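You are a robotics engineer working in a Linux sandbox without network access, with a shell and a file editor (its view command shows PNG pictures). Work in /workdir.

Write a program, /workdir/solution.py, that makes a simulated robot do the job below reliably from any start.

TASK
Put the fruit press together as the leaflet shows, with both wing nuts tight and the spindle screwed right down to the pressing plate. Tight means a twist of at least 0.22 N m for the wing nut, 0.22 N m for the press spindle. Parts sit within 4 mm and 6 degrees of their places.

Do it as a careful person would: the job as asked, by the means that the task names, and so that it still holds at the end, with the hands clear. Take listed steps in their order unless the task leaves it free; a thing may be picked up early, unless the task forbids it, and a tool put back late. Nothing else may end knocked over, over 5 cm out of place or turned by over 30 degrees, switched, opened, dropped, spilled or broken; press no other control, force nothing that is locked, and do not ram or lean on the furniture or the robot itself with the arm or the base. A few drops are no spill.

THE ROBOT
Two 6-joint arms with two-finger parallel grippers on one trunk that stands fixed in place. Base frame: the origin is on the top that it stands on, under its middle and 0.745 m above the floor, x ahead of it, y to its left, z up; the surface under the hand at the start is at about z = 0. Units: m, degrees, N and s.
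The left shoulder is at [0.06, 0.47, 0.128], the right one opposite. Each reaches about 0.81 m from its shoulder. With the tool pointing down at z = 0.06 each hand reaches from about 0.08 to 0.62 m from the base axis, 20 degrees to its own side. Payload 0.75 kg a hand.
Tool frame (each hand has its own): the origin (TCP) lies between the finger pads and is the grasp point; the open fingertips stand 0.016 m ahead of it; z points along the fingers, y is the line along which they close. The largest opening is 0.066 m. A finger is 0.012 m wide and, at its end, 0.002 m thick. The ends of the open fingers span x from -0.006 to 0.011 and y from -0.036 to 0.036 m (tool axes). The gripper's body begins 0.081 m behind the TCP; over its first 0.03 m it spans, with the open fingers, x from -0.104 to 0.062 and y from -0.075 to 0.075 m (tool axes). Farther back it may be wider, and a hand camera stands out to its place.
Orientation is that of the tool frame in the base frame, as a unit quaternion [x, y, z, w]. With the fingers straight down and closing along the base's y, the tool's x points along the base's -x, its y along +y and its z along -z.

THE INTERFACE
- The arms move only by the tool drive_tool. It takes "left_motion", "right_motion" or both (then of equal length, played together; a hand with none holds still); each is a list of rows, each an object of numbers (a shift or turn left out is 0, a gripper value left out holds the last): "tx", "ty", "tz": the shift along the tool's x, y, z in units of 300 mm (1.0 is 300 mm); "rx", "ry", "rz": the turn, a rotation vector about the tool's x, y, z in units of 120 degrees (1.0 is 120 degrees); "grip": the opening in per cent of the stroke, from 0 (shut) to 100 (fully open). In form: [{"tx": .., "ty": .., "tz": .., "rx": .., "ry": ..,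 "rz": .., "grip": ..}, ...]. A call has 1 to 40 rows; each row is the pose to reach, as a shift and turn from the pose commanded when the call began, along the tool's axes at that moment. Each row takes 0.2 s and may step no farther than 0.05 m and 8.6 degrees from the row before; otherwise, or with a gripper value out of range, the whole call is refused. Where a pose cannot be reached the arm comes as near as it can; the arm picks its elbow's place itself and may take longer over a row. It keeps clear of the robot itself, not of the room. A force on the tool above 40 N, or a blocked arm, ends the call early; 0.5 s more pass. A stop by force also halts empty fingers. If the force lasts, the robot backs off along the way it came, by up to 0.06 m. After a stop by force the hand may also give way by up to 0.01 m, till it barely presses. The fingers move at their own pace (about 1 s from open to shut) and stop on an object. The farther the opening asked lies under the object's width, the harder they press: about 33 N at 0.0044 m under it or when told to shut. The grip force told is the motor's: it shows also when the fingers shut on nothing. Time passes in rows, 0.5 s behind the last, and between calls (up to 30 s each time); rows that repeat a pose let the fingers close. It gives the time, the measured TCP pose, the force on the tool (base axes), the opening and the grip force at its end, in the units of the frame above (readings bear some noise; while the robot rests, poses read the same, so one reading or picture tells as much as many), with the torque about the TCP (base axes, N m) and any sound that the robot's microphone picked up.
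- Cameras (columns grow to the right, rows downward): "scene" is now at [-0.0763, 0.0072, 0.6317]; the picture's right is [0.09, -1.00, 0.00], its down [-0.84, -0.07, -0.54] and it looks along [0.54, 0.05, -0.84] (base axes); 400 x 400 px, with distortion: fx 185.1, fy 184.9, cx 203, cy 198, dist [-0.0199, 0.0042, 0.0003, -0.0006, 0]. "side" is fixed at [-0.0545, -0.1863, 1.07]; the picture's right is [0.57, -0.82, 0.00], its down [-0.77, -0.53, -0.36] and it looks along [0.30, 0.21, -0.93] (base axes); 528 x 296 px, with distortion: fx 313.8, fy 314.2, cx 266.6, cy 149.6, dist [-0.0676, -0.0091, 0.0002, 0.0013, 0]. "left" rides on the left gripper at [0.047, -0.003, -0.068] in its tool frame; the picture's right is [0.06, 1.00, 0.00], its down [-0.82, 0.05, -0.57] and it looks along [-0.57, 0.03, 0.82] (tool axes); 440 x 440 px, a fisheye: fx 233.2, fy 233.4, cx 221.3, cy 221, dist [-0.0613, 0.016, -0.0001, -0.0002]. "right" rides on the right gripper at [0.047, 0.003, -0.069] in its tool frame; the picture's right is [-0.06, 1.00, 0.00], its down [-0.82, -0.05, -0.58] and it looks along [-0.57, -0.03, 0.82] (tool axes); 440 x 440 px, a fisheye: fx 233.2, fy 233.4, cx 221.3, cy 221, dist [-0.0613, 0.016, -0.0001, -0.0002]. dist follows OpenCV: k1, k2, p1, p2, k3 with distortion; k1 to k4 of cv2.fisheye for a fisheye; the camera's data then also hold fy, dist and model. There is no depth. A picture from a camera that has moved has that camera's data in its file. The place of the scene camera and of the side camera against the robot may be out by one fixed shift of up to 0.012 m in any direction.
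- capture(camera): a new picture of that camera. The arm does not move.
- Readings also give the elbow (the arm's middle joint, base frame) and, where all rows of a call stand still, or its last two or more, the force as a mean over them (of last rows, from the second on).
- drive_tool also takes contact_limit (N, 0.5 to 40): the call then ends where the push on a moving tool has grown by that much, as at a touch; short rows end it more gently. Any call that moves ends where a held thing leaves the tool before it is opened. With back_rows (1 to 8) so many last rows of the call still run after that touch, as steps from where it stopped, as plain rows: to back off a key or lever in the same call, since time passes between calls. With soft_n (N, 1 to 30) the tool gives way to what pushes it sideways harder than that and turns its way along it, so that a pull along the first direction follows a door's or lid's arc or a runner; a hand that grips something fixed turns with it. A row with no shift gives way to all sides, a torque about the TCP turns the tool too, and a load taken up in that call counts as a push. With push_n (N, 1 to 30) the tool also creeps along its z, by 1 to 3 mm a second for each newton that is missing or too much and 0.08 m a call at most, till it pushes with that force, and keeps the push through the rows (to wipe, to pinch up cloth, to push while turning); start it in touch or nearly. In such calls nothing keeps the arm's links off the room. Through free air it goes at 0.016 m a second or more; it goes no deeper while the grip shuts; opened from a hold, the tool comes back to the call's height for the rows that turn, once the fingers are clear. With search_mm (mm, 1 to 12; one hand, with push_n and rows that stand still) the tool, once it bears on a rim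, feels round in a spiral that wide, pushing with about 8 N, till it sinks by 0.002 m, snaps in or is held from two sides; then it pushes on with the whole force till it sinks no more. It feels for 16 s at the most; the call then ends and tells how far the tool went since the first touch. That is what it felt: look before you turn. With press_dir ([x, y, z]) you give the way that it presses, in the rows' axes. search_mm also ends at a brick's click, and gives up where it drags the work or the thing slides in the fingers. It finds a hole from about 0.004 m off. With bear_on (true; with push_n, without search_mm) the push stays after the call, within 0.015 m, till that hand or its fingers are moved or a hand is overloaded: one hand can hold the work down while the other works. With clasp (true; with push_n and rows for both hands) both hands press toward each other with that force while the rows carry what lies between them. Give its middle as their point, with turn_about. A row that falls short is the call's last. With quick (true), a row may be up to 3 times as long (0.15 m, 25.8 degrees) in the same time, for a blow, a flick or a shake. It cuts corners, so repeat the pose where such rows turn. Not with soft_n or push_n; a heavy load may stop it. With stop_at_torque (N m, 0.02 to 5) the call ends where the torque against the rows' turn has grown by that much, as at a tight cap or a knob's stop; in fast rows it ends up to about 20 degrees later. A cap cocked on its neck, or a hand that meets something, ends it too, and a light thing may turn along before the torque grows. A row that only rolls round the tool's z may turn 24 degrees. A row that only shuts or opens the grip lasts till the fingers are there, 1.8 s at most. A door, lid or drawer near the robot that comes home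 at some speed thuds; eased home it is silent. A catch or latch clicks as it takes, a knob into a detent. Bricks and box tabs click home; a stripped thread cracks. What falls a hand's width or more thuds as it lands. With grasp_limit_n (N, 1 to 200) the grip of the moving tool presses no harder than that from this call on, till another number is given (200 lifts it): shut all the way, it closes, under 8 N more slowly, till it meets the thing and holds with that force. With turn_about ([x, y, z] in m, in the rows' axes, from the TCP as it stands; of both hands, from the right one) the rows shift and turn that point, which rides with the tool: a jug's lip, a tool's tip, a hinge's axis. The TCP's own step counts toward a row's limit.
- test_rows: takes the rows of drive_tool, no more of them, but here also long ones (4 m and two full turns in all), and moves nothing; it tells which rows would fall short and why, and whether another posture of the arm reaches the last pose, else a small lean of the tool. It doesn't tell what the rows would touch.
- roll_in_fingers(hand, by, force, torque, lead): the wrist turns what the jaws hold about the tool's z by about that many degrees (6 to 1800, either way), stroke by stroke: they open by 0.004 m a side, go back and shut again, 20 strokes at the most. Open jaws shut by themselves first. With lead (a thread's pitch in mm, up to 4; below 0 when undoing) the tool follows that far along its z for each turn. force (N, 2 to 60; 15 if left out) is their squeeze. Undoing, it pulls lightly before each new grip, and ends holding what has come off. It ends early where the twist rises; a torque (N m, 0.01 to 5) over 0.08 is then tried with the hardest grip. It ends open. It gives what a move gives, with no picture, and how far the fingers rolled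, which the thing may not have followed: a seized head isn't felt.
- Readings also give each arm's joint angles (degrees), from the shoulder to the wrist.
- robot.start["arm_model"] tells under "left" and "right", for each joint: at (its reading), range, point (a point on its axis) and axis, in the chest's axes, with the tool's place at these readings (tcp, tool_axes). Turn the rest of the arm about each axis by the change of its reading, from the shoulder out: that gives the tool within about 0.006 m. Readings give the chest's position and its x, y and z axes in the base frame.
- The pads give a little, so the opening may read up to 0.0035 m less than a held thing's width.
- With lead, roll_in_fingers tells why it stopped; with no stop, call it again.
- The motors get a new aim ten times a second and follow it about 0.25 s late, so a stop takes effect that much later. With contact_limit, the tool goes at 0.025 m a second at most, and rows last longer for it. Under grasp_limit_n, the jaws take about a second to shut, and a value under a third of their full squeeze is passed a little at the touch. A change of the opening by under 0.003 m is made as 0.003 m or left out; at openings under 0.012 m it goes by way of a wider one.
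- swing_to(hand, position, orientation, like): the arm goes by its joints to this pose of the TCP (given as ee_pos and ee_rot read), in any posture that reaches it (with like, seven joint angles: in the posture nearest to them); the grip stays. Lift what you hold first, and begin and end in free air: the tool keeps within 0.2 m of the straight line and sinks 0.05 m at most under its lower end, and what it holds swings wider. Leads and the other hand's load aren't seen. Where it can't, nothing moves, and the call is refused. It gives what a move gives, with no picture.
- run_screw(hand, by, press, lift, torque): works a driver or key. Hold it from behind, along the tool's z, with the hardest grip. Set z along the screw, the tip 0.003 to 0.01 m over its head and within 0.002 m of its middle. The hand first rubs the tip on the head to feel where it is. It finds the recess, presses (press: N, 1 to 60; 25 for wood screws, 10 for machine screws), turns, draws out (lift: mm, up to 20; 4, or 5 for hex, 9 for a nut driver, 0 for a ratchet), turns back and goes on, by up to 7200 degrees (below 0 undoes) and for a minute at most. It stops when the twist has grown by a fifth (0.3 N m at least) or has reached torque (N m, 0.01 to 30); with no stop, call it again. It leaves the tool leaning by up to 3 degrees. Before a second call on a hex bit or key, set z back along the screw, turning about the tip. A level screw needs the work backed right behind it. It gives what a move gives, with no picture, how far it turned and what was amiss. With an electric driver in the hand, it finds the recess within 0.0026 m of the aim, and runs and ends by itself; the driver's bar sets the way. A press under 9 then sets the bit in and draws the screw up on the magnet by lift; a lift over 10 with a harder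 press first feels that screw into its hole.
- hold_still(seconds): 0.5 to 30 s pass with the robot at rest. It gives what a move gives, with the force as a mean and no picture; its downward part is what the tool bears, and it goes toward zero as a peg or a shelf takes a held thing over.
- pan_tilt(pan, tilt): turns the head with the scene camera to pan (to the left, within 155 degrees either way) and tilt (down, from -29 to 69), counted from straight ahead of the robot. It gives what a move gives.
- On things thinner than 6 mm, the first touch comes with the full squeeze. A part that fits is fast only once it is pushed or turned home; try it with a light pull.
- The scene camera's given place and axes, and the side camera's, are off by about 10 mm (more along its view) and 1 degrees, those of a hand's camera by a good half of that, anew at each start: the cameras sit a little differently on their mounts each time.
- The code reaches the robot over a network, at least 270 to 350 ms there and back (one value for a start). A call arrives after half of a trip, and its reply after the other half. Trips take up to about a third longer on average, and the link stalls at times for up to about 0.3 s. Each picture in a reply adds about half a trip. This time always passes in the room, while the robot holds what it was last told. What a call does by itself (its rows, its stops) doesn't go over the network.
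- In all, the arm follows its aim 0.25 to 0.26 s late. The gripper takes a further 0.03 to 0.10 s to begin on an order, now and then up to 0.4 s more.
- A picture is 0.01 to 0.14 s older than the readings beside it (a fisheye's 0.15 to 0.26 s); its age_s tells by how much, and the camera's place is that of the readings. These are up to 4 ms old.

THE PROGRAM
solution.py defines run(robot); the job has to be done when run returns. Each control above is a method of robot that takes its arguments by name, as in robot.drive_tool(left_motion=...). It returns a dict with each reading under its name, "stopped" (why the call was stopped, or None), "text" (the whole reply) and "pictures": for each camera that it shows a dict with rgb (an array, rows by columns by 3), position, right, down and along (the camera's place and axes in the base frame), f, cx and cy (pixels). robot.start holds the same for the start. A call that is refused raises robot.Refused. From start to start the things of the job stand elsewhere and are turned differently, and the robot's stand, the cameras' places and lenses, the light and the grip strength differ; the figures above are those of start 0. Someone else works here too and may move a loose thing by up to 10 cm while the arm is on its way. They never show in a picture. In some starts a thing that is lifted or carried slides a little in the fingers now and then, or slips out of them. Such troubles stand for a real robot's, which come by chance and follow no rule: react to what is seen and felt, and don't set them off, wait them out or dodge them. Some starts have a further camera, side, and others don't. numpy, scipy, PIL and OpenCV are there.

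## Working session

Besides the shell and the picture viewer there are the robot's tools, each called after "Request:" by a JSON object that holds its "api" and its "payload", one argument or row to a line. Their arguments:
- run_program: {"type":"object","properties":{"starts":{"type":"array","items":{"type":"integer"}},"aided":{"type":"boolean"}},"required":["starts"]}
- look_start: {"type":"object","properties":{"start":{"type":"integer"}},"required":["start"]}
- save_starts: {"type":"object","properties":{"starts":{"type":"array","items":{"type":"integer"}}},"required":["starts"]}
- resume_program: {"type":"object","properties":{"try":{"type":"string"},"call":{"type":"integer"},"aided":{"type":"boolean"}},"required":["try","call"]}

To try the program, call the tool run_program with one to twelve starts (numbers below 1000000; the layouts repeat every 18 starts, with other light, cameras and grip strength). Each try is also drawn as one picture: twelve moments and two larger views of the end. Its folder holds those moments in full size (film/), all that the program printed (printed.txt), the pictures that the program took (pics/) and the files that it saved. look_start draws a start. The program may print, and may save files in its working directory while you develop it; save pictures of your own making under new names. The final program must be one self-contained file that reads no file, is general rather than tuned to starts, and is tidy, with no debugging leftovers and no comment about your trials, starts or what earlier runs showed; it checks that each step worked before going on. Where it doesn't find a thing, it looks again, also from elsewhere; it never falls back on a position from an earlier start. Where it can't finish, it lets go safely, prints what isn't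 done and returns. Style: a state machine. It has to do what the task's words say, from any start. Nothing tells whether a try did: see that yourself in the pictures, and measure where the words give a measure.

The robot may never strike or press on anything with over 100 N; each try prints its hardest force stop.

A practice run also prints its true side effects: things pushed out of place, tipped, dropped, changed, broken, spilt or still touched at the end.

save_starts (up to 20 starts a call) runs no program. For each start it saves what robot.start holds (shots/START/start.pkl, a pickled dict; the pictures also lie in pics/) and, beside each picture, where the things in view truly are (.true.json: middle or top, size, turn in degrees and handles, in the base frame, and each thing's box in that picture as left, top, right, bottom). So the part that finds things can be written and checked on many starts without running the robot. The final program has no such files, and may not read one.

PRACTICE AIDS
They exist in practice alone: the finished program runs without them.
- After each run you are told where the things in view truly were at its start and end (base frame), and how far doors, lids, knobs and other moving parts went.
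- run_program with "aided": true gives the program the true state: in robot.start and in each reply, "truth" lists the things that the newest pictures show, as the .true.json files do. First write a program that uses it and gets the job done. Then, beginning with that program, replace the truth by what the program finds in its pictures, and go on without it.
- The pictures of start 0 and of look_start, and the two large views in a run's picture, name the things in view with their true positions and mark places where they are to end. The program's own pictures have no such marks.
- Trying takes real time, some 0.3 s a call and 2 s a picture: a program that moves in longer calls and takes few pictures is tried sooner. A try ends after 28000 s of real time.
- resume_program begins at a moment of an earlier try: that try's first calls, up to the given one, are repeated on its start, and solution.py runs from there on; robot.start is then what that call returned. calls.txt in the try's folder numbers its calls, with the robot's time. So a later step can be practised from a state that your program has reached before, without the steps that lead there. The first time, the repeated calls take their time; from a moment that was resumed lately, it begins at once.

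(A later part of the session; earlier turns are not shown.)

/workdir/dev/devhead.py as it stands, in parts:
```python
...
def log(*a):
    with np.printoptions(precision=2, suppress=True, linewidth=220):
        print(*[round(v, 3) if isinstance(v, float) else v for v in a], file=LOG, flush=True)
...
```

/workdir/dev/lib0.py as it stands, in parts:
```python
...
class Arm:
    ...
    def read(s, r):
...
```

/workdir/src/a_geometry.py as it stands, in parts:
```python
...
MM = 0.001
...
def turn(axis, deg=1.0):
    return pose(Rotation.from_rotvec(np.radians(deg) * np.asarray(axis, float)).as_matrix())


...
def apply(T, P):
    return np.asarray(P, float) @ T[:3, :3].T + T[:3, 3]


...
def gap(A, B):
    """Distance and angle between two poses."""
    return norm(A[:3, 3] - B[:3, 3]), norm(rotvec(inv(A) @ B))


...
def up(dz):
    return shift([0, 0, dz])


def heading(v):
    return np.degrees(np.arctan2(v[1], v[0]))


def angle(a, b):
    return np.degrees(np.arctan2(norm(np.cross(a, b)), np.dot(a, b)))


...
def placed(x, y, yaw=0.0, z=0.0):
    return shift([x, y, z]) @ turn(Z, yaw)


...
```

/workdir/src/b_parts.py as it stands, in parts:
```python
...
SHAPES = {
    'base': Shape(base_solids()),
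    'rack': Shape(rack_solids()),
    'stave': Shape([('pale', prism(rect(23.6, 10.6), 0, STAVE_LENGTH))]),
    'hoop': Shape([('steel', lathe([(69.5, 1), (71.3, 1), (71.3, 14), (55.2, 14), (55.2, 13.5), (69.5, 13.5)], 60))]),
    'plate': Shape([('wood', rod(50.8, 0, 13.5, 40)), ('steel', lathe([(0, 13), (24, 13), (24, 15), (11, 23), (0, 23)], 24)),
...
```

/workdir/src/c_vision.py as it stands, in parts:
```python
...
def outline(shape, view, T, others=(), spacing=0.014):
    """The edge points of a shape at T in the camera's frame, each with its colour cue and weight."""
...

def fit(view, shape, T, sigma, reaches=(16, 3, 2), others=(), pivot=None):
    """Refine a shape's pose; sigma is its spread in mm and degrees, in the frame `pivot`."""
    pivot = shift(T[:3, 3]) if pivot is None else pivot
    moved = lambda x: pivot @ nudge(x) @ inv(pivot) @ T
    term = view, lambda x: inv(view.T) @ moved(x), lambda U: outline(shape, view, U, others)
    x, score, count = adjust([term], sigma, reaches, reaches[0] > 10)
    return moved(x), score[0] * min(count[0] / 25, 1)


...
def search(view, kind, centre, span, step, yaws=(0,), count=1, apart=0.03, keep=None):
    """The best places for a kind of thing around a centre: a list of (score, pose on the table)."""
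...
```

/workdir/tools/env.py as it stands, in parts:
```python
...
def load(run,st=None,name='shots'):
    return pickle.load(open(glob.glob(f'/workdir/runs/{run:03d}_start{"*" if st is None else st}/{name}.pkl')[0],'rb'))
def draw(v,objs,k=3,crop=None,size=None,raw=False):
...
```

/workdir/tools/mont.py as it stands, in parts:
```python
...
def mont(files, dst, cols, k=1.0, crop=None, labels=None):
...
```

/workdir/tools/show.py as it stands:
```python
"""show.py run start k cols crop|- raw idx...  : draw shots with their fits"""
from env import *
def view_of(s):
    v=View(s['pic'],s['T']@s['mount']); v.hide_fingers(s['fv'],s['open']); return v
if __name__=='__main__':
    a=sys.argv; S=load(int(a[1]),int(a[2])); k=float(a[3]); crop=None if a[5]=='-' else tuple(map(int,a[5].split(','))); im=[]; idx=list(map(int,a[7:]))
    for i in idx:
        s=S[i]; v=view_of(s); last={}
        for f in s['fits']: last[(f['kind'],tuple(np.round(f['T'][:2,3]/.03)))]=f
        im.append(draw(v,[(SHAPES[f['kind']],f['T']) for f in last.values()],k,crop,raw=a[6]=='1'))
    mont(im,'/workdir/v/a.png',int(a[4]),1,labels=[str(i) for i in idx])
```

Request:
{"api": "run_program", "payload": {
  "starts": [1,2,3,5,6,8,9,15]
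}}

```text
start 1: the program ran to its end; ended at 127 s after 69 calls; force stops 1, the hardest at 42 N; side effects: press beam is still touched; picture: runs/010_start1/film.png
truly, at the start (base frame, m): press stave middle [0.298, 0.454, 0.06], turned -97.0 degrees; press stave middle [0.293, 0.415, 0.06], turned -97.0 degrees; press stave middle [0.288, 0.375, 0.06], turned -97.0 degrees; press stave middle [0.282, 0.335, 0.06], turned -97.0 degrees; press stave middle [0.277, 0.296, 0.06], turned -97.0 degrees; press stave middle [0.272, 0.256, 0.06], turned -97.0 degrees; press stave middle [0.142, -0.15, 0.06], turned -68.0 degrees; press stave middle [0.157, -0.187, 0.06], turned -68.0 degrees; press stave middle [0.172, -0.224, 0.06], turned -68.0 degrees; press stave middle [0.187, -0.261, 0.06], turned -68.0 degrees; press stave middle [0.202, -0.298, 0.06], turned -68.0 degrees; press stave middle [0.217, -0.335, 0.06], turned -68.0 degrees; press hoop middle [0.438, 0.276, 0.007], turned -101.0 degrees; pressing plate middle [0.482, 0.441, 0.056], turned -12.0 degrees; press beam middle [0.3, -0.256, 0.006], turned -82.0 degrees; wing nut middle [0.411, -0.155, 0.009], turned 154.0 degrees
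truly, at the end (base frame, m): press stave middle [0.298, 0.454, 0.06], turned -97.0 degrees; press stave middle [0.293, 0.415, 0.06], turned -97.0 degrees; press stave middle [0.288, 0.375, 0.06], turned -97.0 degrees; press stave middle [0.282, 0.335, 0.06], turned -97.0 degrees; press stave middle [0.277, 0.296, 0.06], turned -97.0 degrees; press stave middle [0.272, 0.256, 0.06], turned -97.0 degrees; press stave middle [0.142, -0.15, 0.06], turned -68.0 degrees; press stave middle [0.157, -0.187, 0.06], turned -68.0 degrees; press stave middle [0.172, -0.224, 0.06], turned -68.0 degrees; press stave middle [0.187, -0.261, 0.06], turned -68.0 degrees; press stave middle [0.202, -0.298, 0.06], turned -68.0 degrees; press stave middle [0.217, -0.335, 0.06], turned -68.0 degrees; press hoop middle [0.438, 0.276, 0.007], turned -101.0 degrees; pressing plate middle [0.482, 0.441, 0.056], turned -12.0 degrees; press beam middle [0.329, -0.312, 0.006], turned -82.0 degrees; wing nut middle [0.411, -0.155, 0.009], turned 154.0 degrees
y", line 1195, in run
    log('RESULT beam', job.mount(arm, beam, up(0.150) @ turn(Z, 90), BEAM_GRASPS, HALF_TURNS, 0.030, 0.0215, [1.5, 0.7, 0.7, 0.7, 1, 1]))
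                       ~~~~~~~~~^^^^^^^^^^^^^^^^^^^^^^^^^^^^^^^^^^^^^^^^^^^^^^^^^^^^^^^^^^^^^^^^^^^^^^^^^^^^^^^^^^^^^^^^^^^^^^^^^^^^^^^^
  File "solution.py", line 1135, in mount
    self.take(arm, thing, G, width, [2, 2, 0.4, 0.2, 0.2, sigma[5]])
    ~~~~~~~~~^^^^^^^^^^^^^^^^^^^^^^^^^^^^^^^^^^^^^^^^^^^^^^^^^^^^^^^
  File "solution.py", line 1014, in take
    raise Setback('missed the ' + thing.kind)
<run_path>.Setback: missed the beam

start 2: the program ran to its end; ended at 153 s after 82 calls; force stops 0; side effects: none; picture: runs/010_start2/film.png
truly, at the start (base frame, m): press stave middle [0.09, 0.277, 0.06], turned -82.0 degrees; press stave middle [0.096, 0.237, 0.06], turned -82.0 degrees; press stave middle [0.102, 0.198, 0.06], turned -82.0 degrees; press stave middle [0.107, 0.158, 0.06], turned -82.0 degrees; press stave middle [0.113, 0.118, 0.06], turned -82.0 degrees; press stave middle [0.119, 0.079, 0.06], turned -82.0 degrees; press stave middle [0.228, -0.278, 0.06], turned -97.0 degrees; press stave middle [0.223, -0.318, 0.06], turned -97.0 degrees; press stave middle [0.218, -0.358, 0.06], turned -97.0 degrees; press stave middle [0.213, -0.397, 0.06], turned -97.0 degrees; press stave middle [0.208, -0.437, 0.06], turned -97.0 degrees; press stave middle [0.202, -0.477, 0.06], turned -97.0 degrees; press hoop middle [0.304, 0.112, 0.007], turned -90.0 degrees; pressing plate middle [0.316, 0.301, 0.056], turned -94.0 degrees; press beam middle [0.294, -0.379, 0.006], turned -91.0 degrees; wing nut middle [0.437, -0.222, 0.009], turned 27.0 degrees
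truly, at the end (base frame, m): press stave middle [0.09, 0.277, 0.06], turned -82.0 degrees; press stave middle [0.096, 0.237, 0.06], turned -82.0 degrees; press stave middle [0.102, 0.198, 0.06], turned -82.0 degrees; press stave middle [0.107, 0.158, 0.06], turned -82.0 degrees; press stave middle [0.113, 0.118, 0.06], turned -82.0 degrees; press stave middle [0.119, 0.079, 0.06], turned -82.0 degrees; press stave middle [0.228, -0.278, 0.06], turned -97.0 degrees; press stave middle [0.223, -0.318, 0.06], turned -97.0 degrees; press stave middle [0.218, -0.358, 0.06], turned -97.0 degrees; press stave middle [0.212, -0.397, 0.06], turned -98.0 degrees; press stave middle [0.208, -0.437, 0.06], turned -97.0 degrees; press stave middle [0.202, -0.477, 0.06], turned -97.0 degrees; press hoop middle [0.304, 0.112, 0.007], turned -90.0 degrees; pressing plate middle [0.316, 0.301, 0.056], turned -94.0 degrees; press beam middle [0.27, -0.099, 0.156], turned -90.0 degrees; wing nut middle [0.511, -0.265, 0.009], turned 3.0 degrees

start 3: the program ran to its end; ended at 173 s after 86 calls; force stops 0; side effects: none; picture: runs/010_start3/film.png
truly, at the start (base frame, m): press stave middle [0.283, 0.412, 0.06], turned -111.0 degrees; press stave middle [0.268, 0.375, 0.06], turned -111.0 degrees; press stave middle [0.254, 0.337, 0.06], turned -111.0 degrees; press stave middle [0.239, 0.3, 0.06], turned -111.0 degrees; press stave middle [0.225, 0.263, 0.06], turned -111.0 degrees; press stave middle [0.21, 0.225, 0.06], turned -111.0 degrees; press stave middle [0.212, -0.143, 0.06], turned -106.0 degrees; press stave middle [0.201, -0.182, 0.06], turned -106.0 degrees; press stave middle [0.19, -0.22, 0.06], turned -106.0 degrees; press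 stave middle [0.179, -0.259, 0.06], turned -106.0 degrees; press stave middle [0.168, -0.297, 0.06], turned -106.0 degrees; press stave middle [0.157, -0.335, 0.06], turned -106.0 degrees; press hoop middle [0.437, 0.285, 0.007], turned -82.0 degrees; pressing plate middle [0.51, 0.445, 0.056], turned 104.0 degrees; press beam middle [0.325, -0.351, 0.006], turned 89.0 degrees; wing nut middle [0.547, 0.045, 0.009], turned 54.0 degrees
truly, at the end (base frame, m): press stave middle [0.283, 0.412, 0.06], turned -111.0 degrees; press stave middle [0.268, 0.375, 0.06], turned -111.0 degrees; press stave middle [0.254, 0.337, 0.06], turned -111.0 degrees; press stave middle [0.239, 0.3, 0.06], turned -111.0 degrees; press stave middle [0.225, 0.263, 0.06], turned -111.0 degrees; press stave middle [0.21, 0.225, 0.06], turned -111.0 degrees; press stave middle [0.212, -0.143, 0.06], turned -106.0 degrees; press stave middle [0.201, -0.182, 0.06], turned -106.0 degrees; press stave middle [0.19, -0.22, 0.06], turned -106.0 degrees; press stave middle [0.179, -0.259, 0.06], turned -106.0 degrees; press stave middle [0.168, -0.297, 0.06], turned -106.0 degrees; press stave middle [0.157, -0.335, 0.06], turned -106.0 degrees; press hoop middle [0.437, 0.285, 0.007], turned -82.0 degrees; pressing plate middle [0.51, 0.445, 0.056], turned 104.0 degrees; press beam middle [0.321, 0.051, 0.156], turned 90.0 degrees; wing nut middle [0.547, 0.045, 0.009], turned 54.0 degrees

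start 5: the program ran to its end; ended at 168 s after 83 calls; force stops 0; side effects: none; picture: runs/010_start5/film.png
truly, at the start (base frame, m): press stave middle [0.152, 0.296, 0.06], turned -59.0 degrees; press stave middle [0.173, 0.261, 0.06], turned -59.0 degrees; press stave middle [0.193, 0.227, 0.06], turned -59.0 degrees; press stave middle [0.214, 0.193, 0.06], turned -59.0 degrees; press stave middle [0.234, 0.158, 0.06], turned -59.0 degrees; press stave middle [0.255, 0.124, 0.06], turned -59.0 degrees; press stave middle [0.189, -0.282, 0.06], turned -59.0 degrees; press stave middle [0.209, -0.316, 0.06], turned -59.0 degrees; press stave middle [0.23, -0.35, 0.06], turned -59.0 degrees; press stave middle [0.25, -0.385, 0.06], turned -59.0 degrees; press stave middle [0.271, -0.419, 0.06], turned -59.0 degrees; press stave middle [0.291, -0.453, 0.06], turned -59.0 degrees; press hoop middle [0.467, 0.178, 0.007], turned -96.0 degrees; pressing plate middle [0.44, 0.345, 0.056], turned -72.0 degrees; press beam middle [0.374, -0.333, 0.006], turned -93.0 degrees; wing nut middle [0.441, -0.228, 0.009], turned 47.0 degrees
truly, at the end (base frame, m): press stave middle [0.152, 0.296, 0.06], turned -59.0 degrees; press stave middle [0.173, 0.261, 0.06], turned -59.0 degrees; press stave middle [0.193, 0.227, 0.06], turned -59.0 degrees; press stave middle [0.214, 0.193, 0.06], turned -59.0 degrees; press stave middle [0.234, 0.158, 0.06], turned -59.0 degrees; press stave middle [0.255, 0.124, 0.06], turned -59.0 degrees; press stave middle [0.189, -0.282, 0.06], turned -59.0 degrees; press stave middle [0.209, -0.316, 0.06], turned -59.0 degrees; press stave middle [0.23, -0.35, 0.06], turned -59.0 degrees; press stave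 middle [0.25, -0.385, 0.06], turned -59.0 degrees; press stave middle [0.271, -0.419, 0.06], turned -59.0 degrees; press stave middle [0.291, -0.453, 0.06], turned -59.0 degrees; press hoop middle [0.467, 0.178, 0.007], turned -96.0 degrees; pressing plate middle [0.44, 0.345, 0.056], turned -72.0 degrees; press beam middle [0.32, -0.049, 0.156], turned 90.0 degrees; wing nut middle [0.441, -0.228, 0.009], turned 47.0 degrees

start 6: the program ran to its end; ended at 145 s after 75 calls; force stops 0; side effects: none; picture: runs/010_start6/film.png
truly, at the start (base frame, m): press stave middle [0.175, 0.335, 0.06], turned -63.0 degrees; press stave middle [0.194, 0.299, 0.06], turned -63.0 degrees; press stave middle [0.212, 0.263, 0.06], turned -63.0 degrees; press stave middle [0.23, 0.228, 0.06], turned -63.0 degrees; press stave middle [0.248, 0.192, 0.06], turned -63.0 degrees; press stave middle [0.266, 0.156, 0.06], turned -63.0 degrees; press stave middle [0.253, -0.231, 0.06], turned -80.0 degrees; press stave middle [0.26, -0.27, 0.06], turned -80.0 degrees; press stave middle [0.267, -0.31, 0.06], turned -80.0 degrees; press stave middle [0.274, -0.349, 0.06], turned -80.0 degrees; press stave middle [0.281, -0.389, 0.06], turned -80.0 degrees; press stave middle [0.288, -0.428, 0.06], turned -80.0 degrees; press hoop middle [0.474, 0.175, 0.007], turned -93.0 degrees; pressing plate middle [0.398, 0.353, 0.056], turned -119.0 degrees; press beam middle [0.368, -0.32, 0.006], turned -93.0 degrees; wing nut middle [0.487, -0.096, 0.009], turned 6.0 degrees
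truly, at the end (base frame, m): press stave middle [0.175, 0.335, 0.06], turned -63.0 degrees; press stave middle [0.194, 0.299, 0.06], turned -63.0 degrees; press stave middle [0.212, 0.263, 0.06], turned -63.0 degrees; press stave middle [0.23, 0.228, 0.06], turned -63.0 degrees; press stave middle [0.248, 0.192, 0.06], turned -63.0 degrees; press stave middle [0.266, 0.156, 0.06], turned -63.0 degrees; press stave middle [0.253, -0.231, 0.06], turned -80.0 degrees; press stave middle [0.26, -0.27, 0.06], turned -80.0 degrees; press stave middle [0.267, -0.31, 0.06], turned -80.0 degrees; press stave middle [0.274, -0.349, 0.06], turned -80.0 degrees; press stave middle [0.281, -0.389, 0.06], turned -80.0 degrees; press stave middle [0.288, -0.428, 0.06], turned -80.0 degrees; press hoop middle [0.474, 0.175, 0.007], turned -93.0 degrees; pressing plate middle [0.398, 0.353, 0.056], turned -119.0 degrees; press beam middle [0.32, -0.049, 0.156], turned 90.0 degrees; wing nut middle [0.487, -0.096, 0.009], turned 6.0 degrees

start 8: the program ran to its end; ended at 163 s after 81 calls; force stops 0; side effects: none; picture: runs/010_start8/film.png
truly, at the start (base frame, m): press stave middle [0.265, 0.337, 0.06], turned -99.0 degrees; press stave middle [0.258, 0.298, 0.06], turned -99.0 degrees; press stave middle [0.252, 0.258, 0.06], turned -99.0 degrees; press stave middle [0.246, 0.219, 0.06], turned -99.0 degrees; press stave middle [0.239, 0.179, 0.06], turned -99.0 degrees; press stave middle [0.233, 0.14, 0.06], turned -99.0 degrees; press stave middle [0.245, -0.209, 0.06], turned -89.0 degrees; press stave middle [0.246, -0.249, 0.06], turned -89.0 degrees; press stave middle [0.247, -0.289, 0.06], turned -89.0 degrees; press stave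 middle [0.248, -0.329, 0.06], turned -89.0 degrees; press stave middle [0.248, -0.369, 0.06], turned -89.0 degrees; press stave middle [0.249, -0.409, 0.06], turned -89.0 degrees; press hoop middle [0.402, 0.195, 0.007], turned -93.0 degrees; pressing plate middle [0.577, 0.247, 0.056], turned 162.0 degrees; press beam middle [0.256, -0.544, 0.006], turned -159.0 degrees; wing nut middle [0.428, -0.215, 0.009], turned -56.0 degrees
truly, at the end (base frame, m): press stave middle [0.265, 0.337, 0.06], turned -99.0 degrees; press stave middle [0.258, 0.298, 0.06], turned -99.0 degrees; press stave middle [0.252, 0.258, 0.06], turned -99.0 degrees; press stave middle [0.246, 0.219, 0.06], turned -99.0 degrees; press stave middle [0.239, 0.179, 0.06], turned -99.0 degrees; press stave middle [0.233, 0.14, 0.06], turned -99.0 degrees; press stave middle [0.245, -0.209, 0.06], turned -89.0 degrees; press stave middle [0.246, -0.249, 0.06], turned -89.0 degrees; press stave middle [0.247, -0.289, 0.06], turned -89.0 degrees; press stave middle [0.248, -0.329, 0.06], turned -89.0 degrees; press stave middle [0.248, -0.369, 0.06], turned -89.0 degrees; press stave middle [0.249, -0.409, 0.06], turned -89.0 degrees; press hoop middle [0.402, 0.195, 0.007], turned -93.0 degrees; pressing plate middle [0.577, 0.247, 0.056], turned 162.0 degrees; press beam middle [0.32, -0.05, 0.156], turned 90.0 degrees; wing nut middle [0.428, -0.215, 0.009], turned -56.0 degrees

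start 9: the program ran to its end; ended at 160 s after 80 calls; force stops 0; side effects: none; picture: runs/010_start9/film.png
truly, at the start (base frame, m): press stave middle [0.135, 0.328, 0.06], turned -88.0 degrees; press stave middle [0.136, 0.288, 0.06], turned -88.0 degrees; press stave middle [0.138, 0.248, 0.06], turned -88.0 degrees; press stave middle [0.139, 0.209, 0.06], turned -88.0 degrees; press stave middle [0.14, 0.169, 0.06], turned -88.0 degrees; press stave middle [0.141, 0.129, 0.06], turned -88.0 degrees; press stave middle [0.253, -0.269, 0.06], turned -86.0 degrees; press stave middle [0.256, -0.309, 0.06], turned -86.0 degrees; press stave middle [0.259, -0.349, 0.06], turned -86.0 degrees; press stave middle [0.262, -0.388, 0.06], turned -86.0 degrees; press stave middle [0.265, -0.428, 0.06], turned -86.0 degrees; press stave middle [0.268, -0.468, 0.06], turned -86.0 degrees; press hoop middle [0.395, 0.182, 0.007], turned -73.0 degrees; pressing plate middle [0.311, 0.357, 0.056], turned -28.0 degrees; press beam middle [0.346, -0.441, 0.006], turned -86.0 degrees; wing nut middle [0.507, -0.041, 0.009], turned 82.0 degrees
truly, at the end (base frame, m): press stave middle [0.135, 0.328, 0.06], turned -88.0 degrees; press stave middle [0.136, 0.288, 0.06], turned -88.0 degrees; press stave middle [0.138, 0.248, 0.06], turned -88.0 degrees; press stave middle [0.139, 0.209, 0.06], turned -88.0 degrees; press stave middle [0.14, 0.169, 0.06], turned -88.0 degrees; press stave middle [0.141, 0.129, 0.06], turned -88.0 degrees; press stave middle [0.253, -0.269, 0.06], turned -86.0 degrees; press stave middle [0.256, -0.309, 0.06], turned -86.0 degrees; press stave middle [0.259, -0.349, 0.06], turned -86.0 degrees; press stave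 middle [0.262, -0.388, 0.06], turned -86.0 degrees; press stave middle [0.265, -0.428, 0.06], turned -86.0 degrees; press stave middle [0.269, -0.468, 0.06], turned -87.0 degrees; press hoop middle [0.395, 0.182, 0.007], turned -73.0 degrees; pressing plate middle [0.311, 0.357, 0.056], turned -28.0 degrees; press beam middle [0.321, -0.049, 0.156], turned -90.0 degrees; wing nut middle [0.507, -0.041, 0.009], turned 82.0 degrees

start 15: the program ran to its end; ended at 163 s after 82 calls; force stops 0; side effects: none; picture: runs/010_start15/film.png
truly, at the start (base frame, m): press stave middle [0.281, 0.401, 0.06], turned -86.0 degrees; press stave middle [0.284, 0.361, 0.06], turned -86.0 degrees; press stave middle [0.287, 0.321, 0.06], turned -86.0 degrees; press stave middle [0.29, 0.281, 0.06], turned -86.0 degrees; press stave middle [0.293, 0.241, 0.06], turned -86.0 degrees; press stave middle [0.296, 0.202, 0.06], turned -86.0 degrees; press stave middle [0.244, -0.169, 0.06], turned -86.0 degrees; press stave middle [0.246, -0.209, 0.06], turned -86.0 degrees; press stave middle [0.249, -0.249, 0.06], turned -86.0 degrees; press stave middle [0.252, -0.289, 0.06], turned -86.0 degrees; press stave middle [0.254, -0.328, 0.06], turned -86.0 degrees; press stave middle [0.257, -0.368, 0.06], turned -86.0 degrees; press hoop middle [0.422, 0.231, 0.007], turned -96.0 degrees; pressing plate middle [0.518, 0.399, 0.056], turned 89.0 degrees; press beam middle [0.333, -0.313, 0.006], turned 90.0 degrees; wing nut middle [0.506, -0.113, 0.012], turned -99.0 degrees
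truly, at the end (base frame, m): press stave middle [0.281, 0.401, 0.06], turned -86.0 degrees; press stave middle [0.284, 0.361, 0.06], turned -86.0 degrees; press stave middle [0.287, 0.321, 0.06], turned -86.0 degrees; press stave middle [0.29, 0.281, 0.06], turned -86.0 degrees; press stave middle [0.293, 0.241, 0.06], turned -86.0 degrees; press stave middle [0.296, 0.202, 0.06], turned -86.0 degrees; press stave middle [0.244, -0.169, 0.06], turned -86.0 degrees; press stave middle [0.246, -0.209, 0.06], turned -86.0 degrees; press stave middle [0.249, -0.249, 0.06], turned -86.0 degrees; press stave middle [0.252, -0.289, 0.06], turned -86.0 degrees; press stave middle [0.254, -0.328, 0.06], turned -86.0 degrees; press stave middle [0.257, -0.368, 0.06], turned -86.0 degrees; press hoop middle [0.422, 0.231, 0.007], turned -96.0 degrees; pressing plate middle [0.518, 0.399, 0.056], turned 89.0 degrees; press beam middle [0.32, 0.001, 0.156], turned -90.0 degrees; wing nut middle [0.506, -0.113, 0.012], turned -99.0 degrees
```

```bash
cd /workdir; for s in 1 2 3 5 6 8 9 15; do echo "== $s"; grep -E "VIEW|noview|lower|CHECK|TEXT|rack 0" runs/010_start$s/log.txt | cut -c1-75 | tr '\n' ';' | sed 's/  */ /g'; echo; done
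```

```text
== 1
 fit 12 rack 0.67 [-0.28 -1.49 -0.5 ] [ 0.01 -0.01 0.36]; fit 13 rack 0.57 [-4.44 2.93 0.4 ] [0.11 0. 0.06];VIEW nut 0.27 14 [ 470.49 -151.7 0. ];VIEW nut 0.15 15 [ 470.49 -151.7 0. ];VIEW nut 0.27 16 [ 414.49 -155.7 0. ];VIEW nut 0.15 17 [ 414.49 -155.7 0. ];VIEW spindle 0.27 18 [ 550.49 -359.7 0. ];VIEW spindle 0.15 19 [ 550.49 -359.7 0. ];VIEW block 0.27 20 [ 446.49 -307.7 0. ];VIEW block 0.15 21 [ 446.49 -307.7 0. ];
== 2
 fit 12 rack 0.64 [ 0.69 1.06 -0.07] [ 0.06 -0.02 0.63]; fit 13 rack 0.64 [ 0.41 -3.83 -0.03] [-0.05 -0.04 0.21];VIEW nut 0.27 14 [ 442.19 -215.49 0. ];VIEW nut 0.15 15 [ 442.19 -215.49 0. ];VIEW nut 0.27 16 [ 470.19 -327.49 0. ];VIEW nut 0.15 17 [ 470.19 -327.49 0. ];VIEW block 0.27 18 [ 394.19 -443.49 0. ];VIEW block 0.15 19 [ 394.19 -443.49 0. ]; lower aim 15.5 0 [ 0.89 2.69 23.57] [-1.3, -0.6, 10.6]; lower aim 15.5 0.002 [ 0.69 1.84 23.71] [-2.5, -4.7, 2.3]; lower aim 15.5 0.004 [ 0.02 -0.78 16.3 ] [-2.2, -4.4, -3.4]; lower aim -3.0 0 [0.39 0.1 0.56] [-0.3, -1.5, 5.5];CHECKPOINT beam call 82 clock 84.6 152.8;
== 3
 fit 12 rack 0.65 [-0.79 0.87 0.19] [-0. 0.03 1.04];VIEW nut 0.27 13 [534.7 49.29 0. ];VIEW nut 0.15 14 [534.7 49.29 0. ]; fit 15 rack 0.61 [ 0.97 -0.53 -0.08] [ 0. -0.01 0.59];VIEW nut 0.27 16 [ 430.7 -186.71 0. ];VIEW nut 0.15 17 [ 430.7 -186.71 0. ];VIEW spindle 0.27 18 [ 554.7 -338.71 0. ];VIEW spindle 0.15 19 [ 554.7 -338.71 0. ];VIEW block 0.27 20 [ 442.7 -298.71 0. ];VIEW block 0.15 21 [ 442.7 -298.71 0. ]; lower aim 15.5 0 [ 0.21 1.98 23.95] [3.0, 6.9, 2.9]; lower aim 15.5 0.002 [ 0.6 0.12 17.79] [-2.1, -5.1, -2.6]; lower aim -3.0 0 [0.94 0.53 2.91] [0.1, -3.8, 6.4]; lower aim -3.0 0.002 [0.74 0.42 1.02] [-3.6, -7.6, -2.2];CHECKPOINT beam call 86 clock 99.0 172.8;
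== 5
 fit 12 rack 0.63 [-1.84 1.38 -0.1 ] [ 0.07 0.08 -0.16]; fit 13 rack 0.48 [-3.77 3.6 0.12] [ 0.12 -0.03 -0.98];VIEW nut 0.27 14 [ 433.59 -221.84 0. ];VIEW nut 0.15 15 [ 433.59 -221.84 0. ];VIEW nut 0.27 16 [ 441.59 -345.84 0. ];VIEW nut 0.15 17 [ 441.59 -345.84 0. ];VIEW block 0.27 18 [ 441.59 -401.84 0. ];VIEW block 0.15 19 [ 441.59 -401.84 0. ]; lower aim 15.5 0 [ 0.91 -0.59 16.77] [0.8, -1.6, 0.3]; lower aim -3.0 0 [ 1.96 -0.25 2.49] [0.1, -4.6, 10.9]; lower aim -3.0 0.002 [ 1.13 -0.38 2.52] [-5.4, -9.8, 1.1]; lower aim -3.0 0.004 [ 2.02 -0.29 2.39] [-4.1, -8.1, 0.5];CHECKPOINT beam call 83 clock 90.3 167.9;
== 6
 fit 12 rack 0.62 [ 4.58 -2.9 -0.04] [-0.12 -0.01 -1.65]; fit 13 rack 0.67 [-8.42 3.03 -0.34] [ 0.1 -0.21 -1.27];VIEW nut 0.27 14 [ 464.09 -176.33 0. ];VIEW nut 0.15 15 [ 464.09 -176.33 0. ];VIEW block 0.27 16 [ 464.09 -372.33 0. ];VIEW block 0.15 17 [ 464.09 -372.33 0. ]; lower aim 15.5 0 [ 1.42 -0.64 15.03] [0.6, 2.1, 0.9]; lower aim -3.0 0 [0.61 0.28 0.64] [1.4, -1.3, 8.9];CHECKPOINT beam call 75 clock 88.5 145.3;
== 8
 fit 12 rack 0.61 [-1.29 -0.59 -0.16] [0.04 0.03 2.56]; fit 13 rack 0.63 [-6.08 -4.16 -0.5 ] [ 0.02 -0. -0.71];VIEW nut 0.27 14 [ 458.35 -335.62 0. ];VIEW nut 0.15 15 [ 458.35 -335.62 0. ];VIEW nut 0.27 16 [ 462.35 -351.62 0. ];VIEW nut 0.15 17 [ 462.35 -351.62 0. ];VIEW block 0.27 18 [ 434.35 -427.62 0. ];VIEW block 0.15 19 [ 434.35 -427.62 0. ]; lower aim 15.5 0 [ 0.47 1.62 24.16] [0.2, 1.3, 10.4]; lower aim 15.5 0.002 [ 0.24 1.41 24.04] [-3.7, -6.0, 2.3]; lower aim 15.5 0.004 [ 0.93 -1.08 14.73] [-3.3, -5.8, -4.3]; lower aim -3.0 0 [ 0.57 -0.32 0.96] [1.5, 0.1, 8.6];CHECKPOINT beam call 81 clock 90.5 162.6;
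== 9
 fit 12 rack 0.60 [-2.9 -3.05 0.35] [ 0.06 -0.07 -0.87]; fit 13 rack 0.54 [-2.91 1.51 0.22] [-0.37 0.01 0.02];VIEW nut 0.27 14 [497.57 -44.46 0. ];VIEW nut 0.15 15 [497.57 -44.46 0. ];VIEW nut 0.27 16 [ 445.57 -216.46 0. ];VIEW nut 0.15 17 [ 445.57 -216.46 0. ];VIEW block 0.27 18 [ 461.57 -384.46 0. ];VIEW block 0.15 19 [ 461.57 -384.46 0. ]; lower aim 15.5 0 [ 0.58 0.79 17.45] [0.9, -0.3, 1.6]; lower aim -3.0 0 [0.12 1.24 0.41] [-0.1, -0.2, 3.2];CHECKPOINT beam call 80 clock 91.5 160.1;
== 15
 fit 12 rack 0.57 [ 2.35 1.15 -0.16] [ 0.03 -0.02 -0.49]; fit 13 rack 0.57 [ 1.08 -4.2 0.46] [0. 0.05 0.21];VIEW nut 0.27 14 [ 450. -188.27 0. ];VIEW nut 0.15 15 [ 450. -188.27 0. ];VIEW nut 0.27 16 [ 498. -108.27 0. ];VIEW nut 0.15 17 [ 498. -108.27 0. ];VIEW spindle 0.27 18 [ 582. -324.27 0. ];VIEW spindle 0.15 19 [ 582. -324.27 0. ];VIEW block 0.27 20 [ 442. -348.27 0. ];VIEW block 0.15 21 [ 442. -348.27 0. ]; lower aim 15.5 0 [ 0.89 -0.32 16.08] [-0.3, 1.1, 0.4]; lower aim -3.0 0 [0.29 1.23 0.83] [1.5, 0.0, 6.4];CHECKPOINT beam call 82 clock 86.0 162.7;
```

```bash
cd /workdir/tools; python3 - <<'E'
from show import *
im=[];lab=[]
for st,idx in ((1,(15,19)),(2,(15,18)),(3,(14,19)),(5,(15,18)),(6,(15,16)),(8,(15,18)),(9,(15,18)),(15,(17,19))):
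    S=load(10,st)
    for i in idx: im.append(draw(view_of(S[i]),[],1.2,(0,0,440,280))); lab.append('%d:%d'%(st,i))
mont(im,'/workdir/v/a.png',4,1,labels=lab)
E
```

```text
(no output)
```

View /workdir/v/a.png

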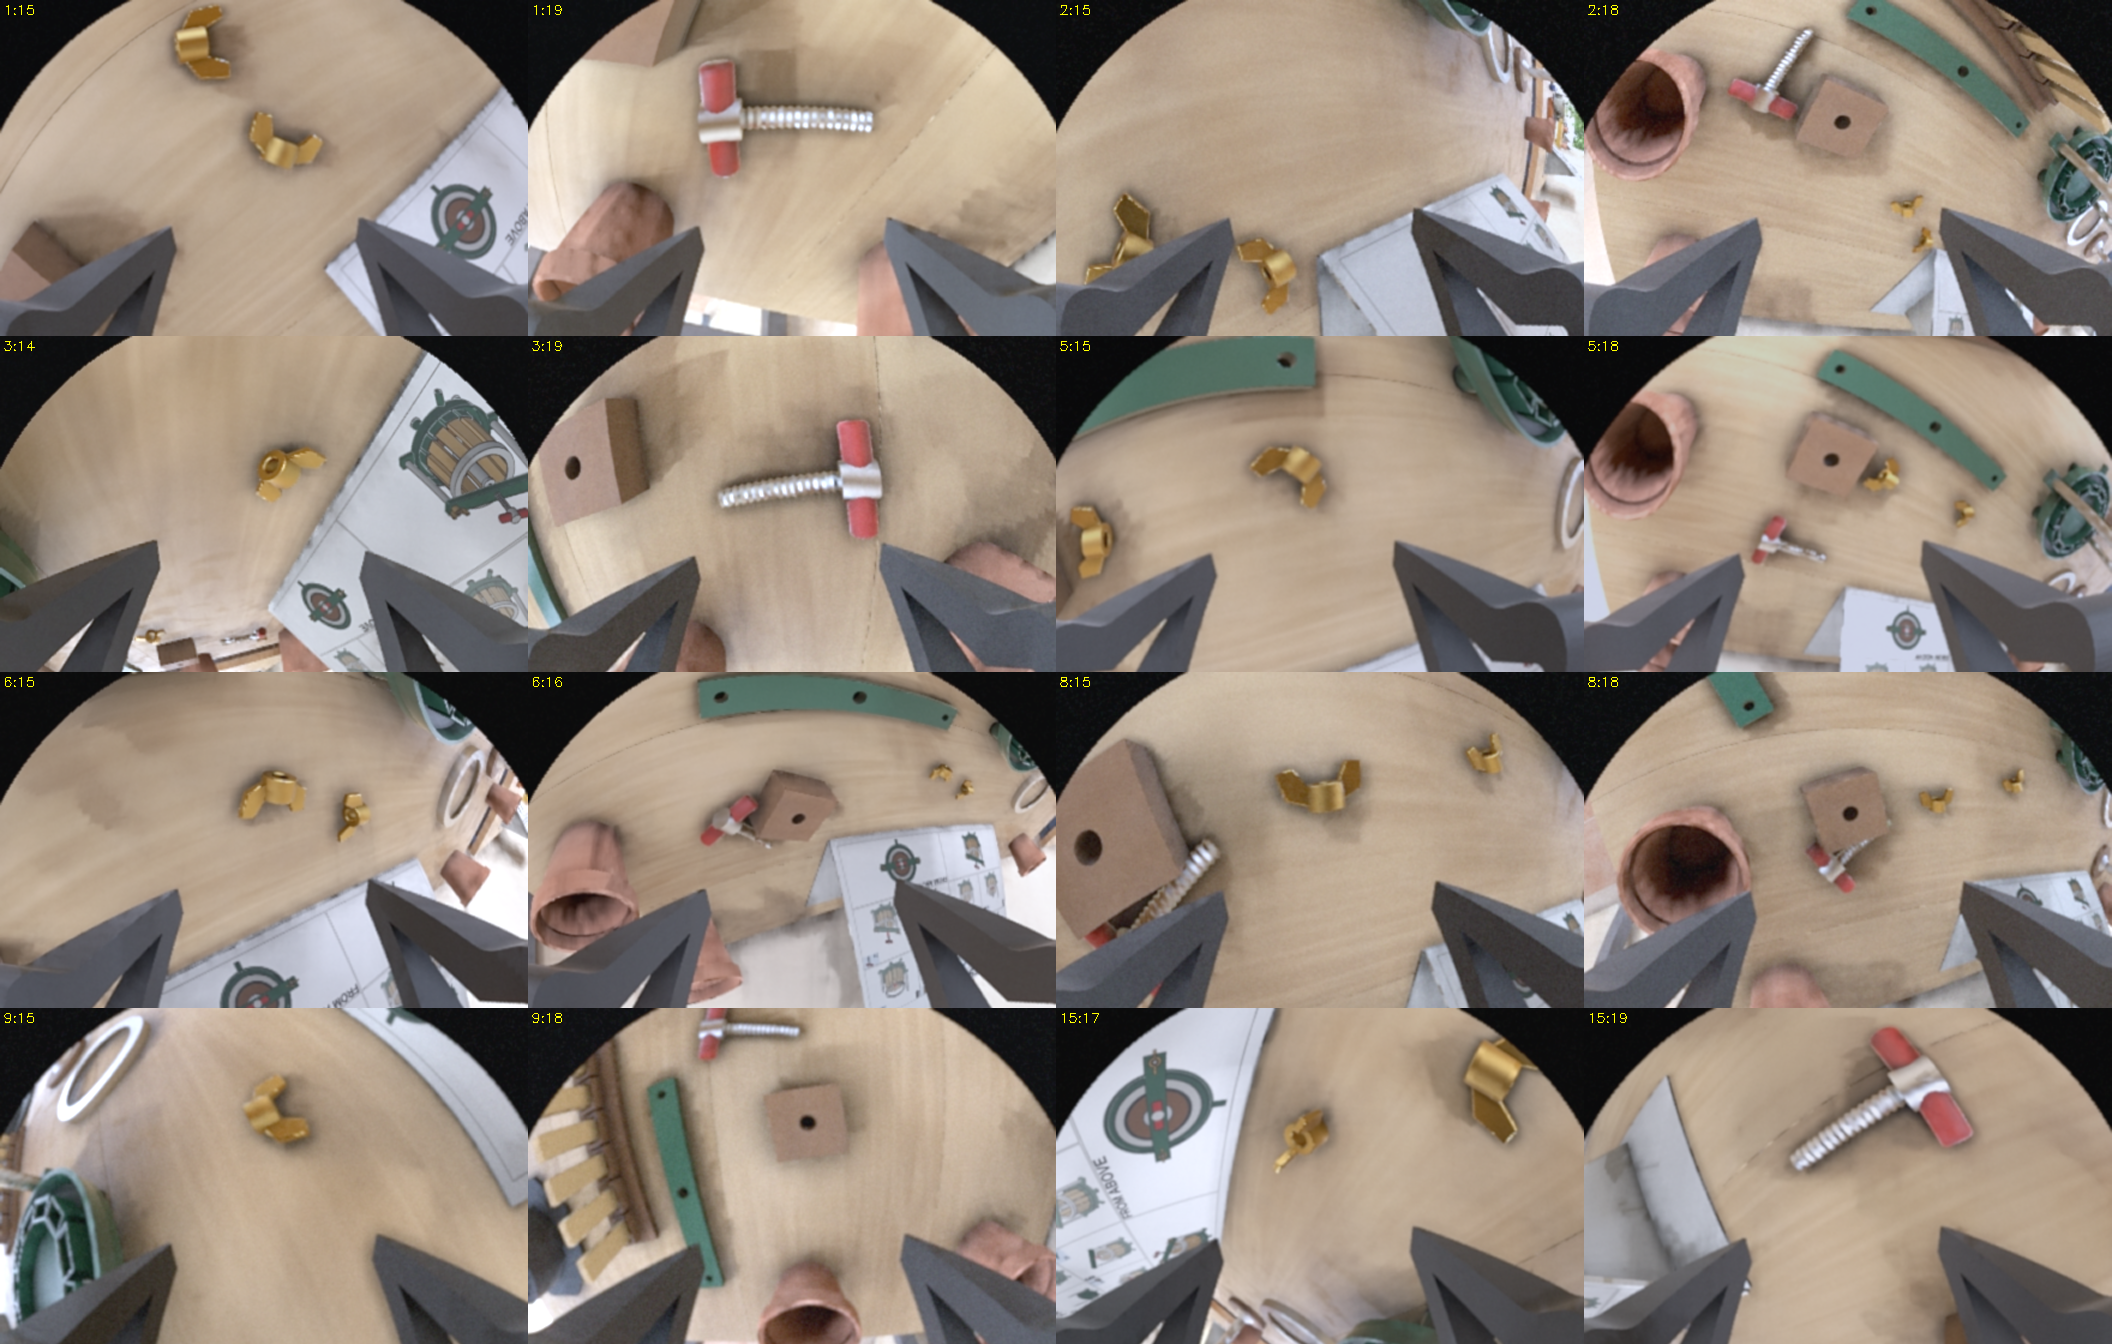

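```bash
cd /workdir/tools; cat > nut1.py <<'E'
from show import *
import re
RESTS={'nut':[(up(.009)@turn(X,90)@up(-.009),360,[4,4,.5,3,8,7]),(np.eye(4),180,[4,4,.5,.3,.3,7])]}
def rest_pose(v,kind,xy):
    out=[]
    for rest,period,sigma in RESTS[kind]:
        for yaw in range(0,period,24):
            P=placed(*xy,yaw); T,sc=fit(v,SHAPES[kind],P@rest,sigma,(5,3),pivot=P@up(.009),spacing=.008); out.append((sc,T,sigma))
    out.sort(key=lambda o:-o[0]); sc,T,sigma=out[0]
    rival=next(o[0] for o in out if min(gap(o[1],T)[1],gap(o[1],T@turn(Z,180))[1])>30)
    return T,sc,rival
im=[];lab=[]
for st in (1,2,3,5,6,8,9,15):
    S=load(10,st)
    for l in open(f'/workdir/runs/010_start{st}/log.txt'):
        m=re.match(r'VIEW nut (\S+) (\d+) \[\s*(\S+)\s+(\S+)',l)
        if not m: continue
        v=view_of(S[int(m[2])]); t=time.time()
        F=search(v,'nut',(float(m[3])*MM,float(m[4])*MM),(.12,.12),.002,count=3)
        sc0,P=F[0]
        T,sc,rv=rest_pose(v,'nut',P[:2,3])
        print(st,m[1],m[2],np.array([f[0] for f in F]),'%.2f %.2f'%(sc,rv),apply(T,[0,0,.009])*1000,'%.0f roll %.0f tilt %.0f'%(heading(T[:3,0]),90-angle(T[:3,0],Z),angle(T[:3,2],Z)),'%.1fs'%(time.time()-t))
        im.append(draw(v,[(SHAPES['nut'],T)],2.6,size=(80,80))); lab.append('%d:%s'%(st,m[2]))
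mont(im,'/workdir/v/a.png',10,1,labels=lab)
E
cd ..; python3 - <<'E'
p='src/c_vision.py'; s=open(p).read()
s=s.replace("others=(), pivot=None):","others=(), pivot=None, spacing=0.014):").replace("lambda U: outline(shape, view, U, others)","lambda U: outline(shape, view, U, others, spacing)")
open(p,'w').write(s)
E
cd tools; python3 nut1.py
```

```text
1 0.27 14 [1.   1.   0.18] 0.63 0.38 [ 410.14 -152.06    8.98] 153 roll -2 tilt 89 0.1s
1 0.15 15 [1.   0.92 0.29] 0.60 0.25 [ 482.39 -148.32    9.  ] -147 roll -1 tilt 90 0.1s
1 0.27 16 [1.   1.   0.17] 0.64 0.39 [ 410.77 -152.54    9.  ] 152 roll -4 tilt 89 0.1s
1 0.15 17 [1.   0.99 0.96] 0.26 0.26 [ 401.96 -146.52    8.93] -25 roll 6 tilt 91 0.1s
2 0.27 14 [1.   0.98 0.96] 0.33 0.32 [ 423.6  -225.96    9.01] -143 roll -6 tilt 90 0.1s
2 0.15 15 [1.   0.83 0.46] 0.34 0.30 [ 510.73 -258.27    8.93] 0 roll 1 tilt 92 0.1s
2 0.27 16 [1.   0.99 0.92] 0.66 0.39 [ 466.72 -325.82    8.93] -50 roll -2 tilt 90 0.1s
2 0.15 17 [1.   1.   0.91] 0.31 0.26 [ 471.05 -334.9     9.02] -139 roll 8 tilt 89 0.1s
3 0.27 13 [1.   0.17 0.17] 0.67 0.51 [543.29  44.19   8.94] 51 roll -1 tilt 90 0.1s
3 0.15 14 [1.   0.26 0.25] 0.30 0.28 [537.96  38.1    8.93] 103 roll 3 tilt 91 0.1s
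3 0.27 16 [1.   0.17 0.17] 0.67 0.37 [ 424.22 -197.77    8.99] -171 roll 0 tilt 90 0.1s
3 0.15 17 [1.   0.25 0.25] 0.26 0.25 [ 421.94 -202.61    9.05] -68 roll 5 tilt 90 0.1s
5 0.27 14 [1.   1.   0.25] 0.65 0.35 [ 435.52 -228.86    9.04] 48 roll 1 tilt 91 0.1s
5 0.15 15 [1.   0.96 0.29] 0.38 0.24 [ 436.18 -229.81    9.06] 48 roll 5 tilt 89 0.1s
5 0.27 16 [1.   1.   0.25] 0.63 0.42 [ 437.49 -227.16    9.07] 50 roll 1 tilt 90 0.1s
5 0.15 17 [1.   0.93 0.66] 0.26 0.24 [ 433.88 -345.19    8.99] 170 roll -1 tilt 89 0.1s
6 0.27 14 [1.   0.99 0.47] 0.37 0.35 [ 456.43 -183.6     9.04] 102 roll -9 tilt 90 0.1s
6 0.15 15 [1.   1.   0.29] 0.38 0.24 [ 457.29 -177.03    8.99] 93 roll -1 tilt 89 0.1s
8 0.27 14 [1.   1.   0.25] 0.62 0.44 [ 424.61 -216.72    8.97] -55 roll 1 tilt 90 0.1s
8 0.15 15 [1.   1.   0.29] 0.56 0.41 [ 427.79 -218.94    8.99] -68 roll 2 tilt 91 0.1s
8 0.27 16 [1.   0.9  0.25] 0.45 0.37 [ 457.25 -335.41    8.95] -78 roll -2 tilt 91 0.1s
8 0.15 17 [1.   0.93 0.29] 0.52 0.30 [ 456.91 -337.65    8.96] -86 roll 3 tilt 91 0.1s
9 0.27 14 [ 1.    0.56 -0.03] 0.40 0.36 [505.43 -44.06   9.06] 104 roll -2 tilt 89 0.1s
9 0.15 15 [1.   0.25 0.25] 0.39 0.26 [505.08 -38.84   8.97] 87 roll -1 tilt 91 0.1s
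9 0.27 16 [1.   0.25 0.25] 0.43 0.34 [ 456.18 -207.85    9.02] 71 roll -2 tilt 90 0.1s
9 0.15 17 [1.   0.29 0.29] 0.28 0.27 [ 451.49 -207.27    8.93] -48 roll -1 tilt 88 0.1s
15 0.27 14 [1.   1.   0.25] 0.49 0.31 [ 449.17 -188.79    8.97] -73 roll -0 tilt 91 0.1s
15 0.15 15 [1.   1.   0.79] 0.25 0.23 [ 447.54 -182.4     8.95] -46 roll 9 tilt 94 0.1s
15 0.27 16 [1.   0.97 0.57] 0.34 0.26 [ 448.09 -198.27    9.  ] -126 roll 1 tilt 92 0.1s
15 0.15 17 [0.96 0.88 0.25] 0.34 0.23 [ 506.21 -103.83    8.98] 84 roll -0 tilt 0 0.1s
```

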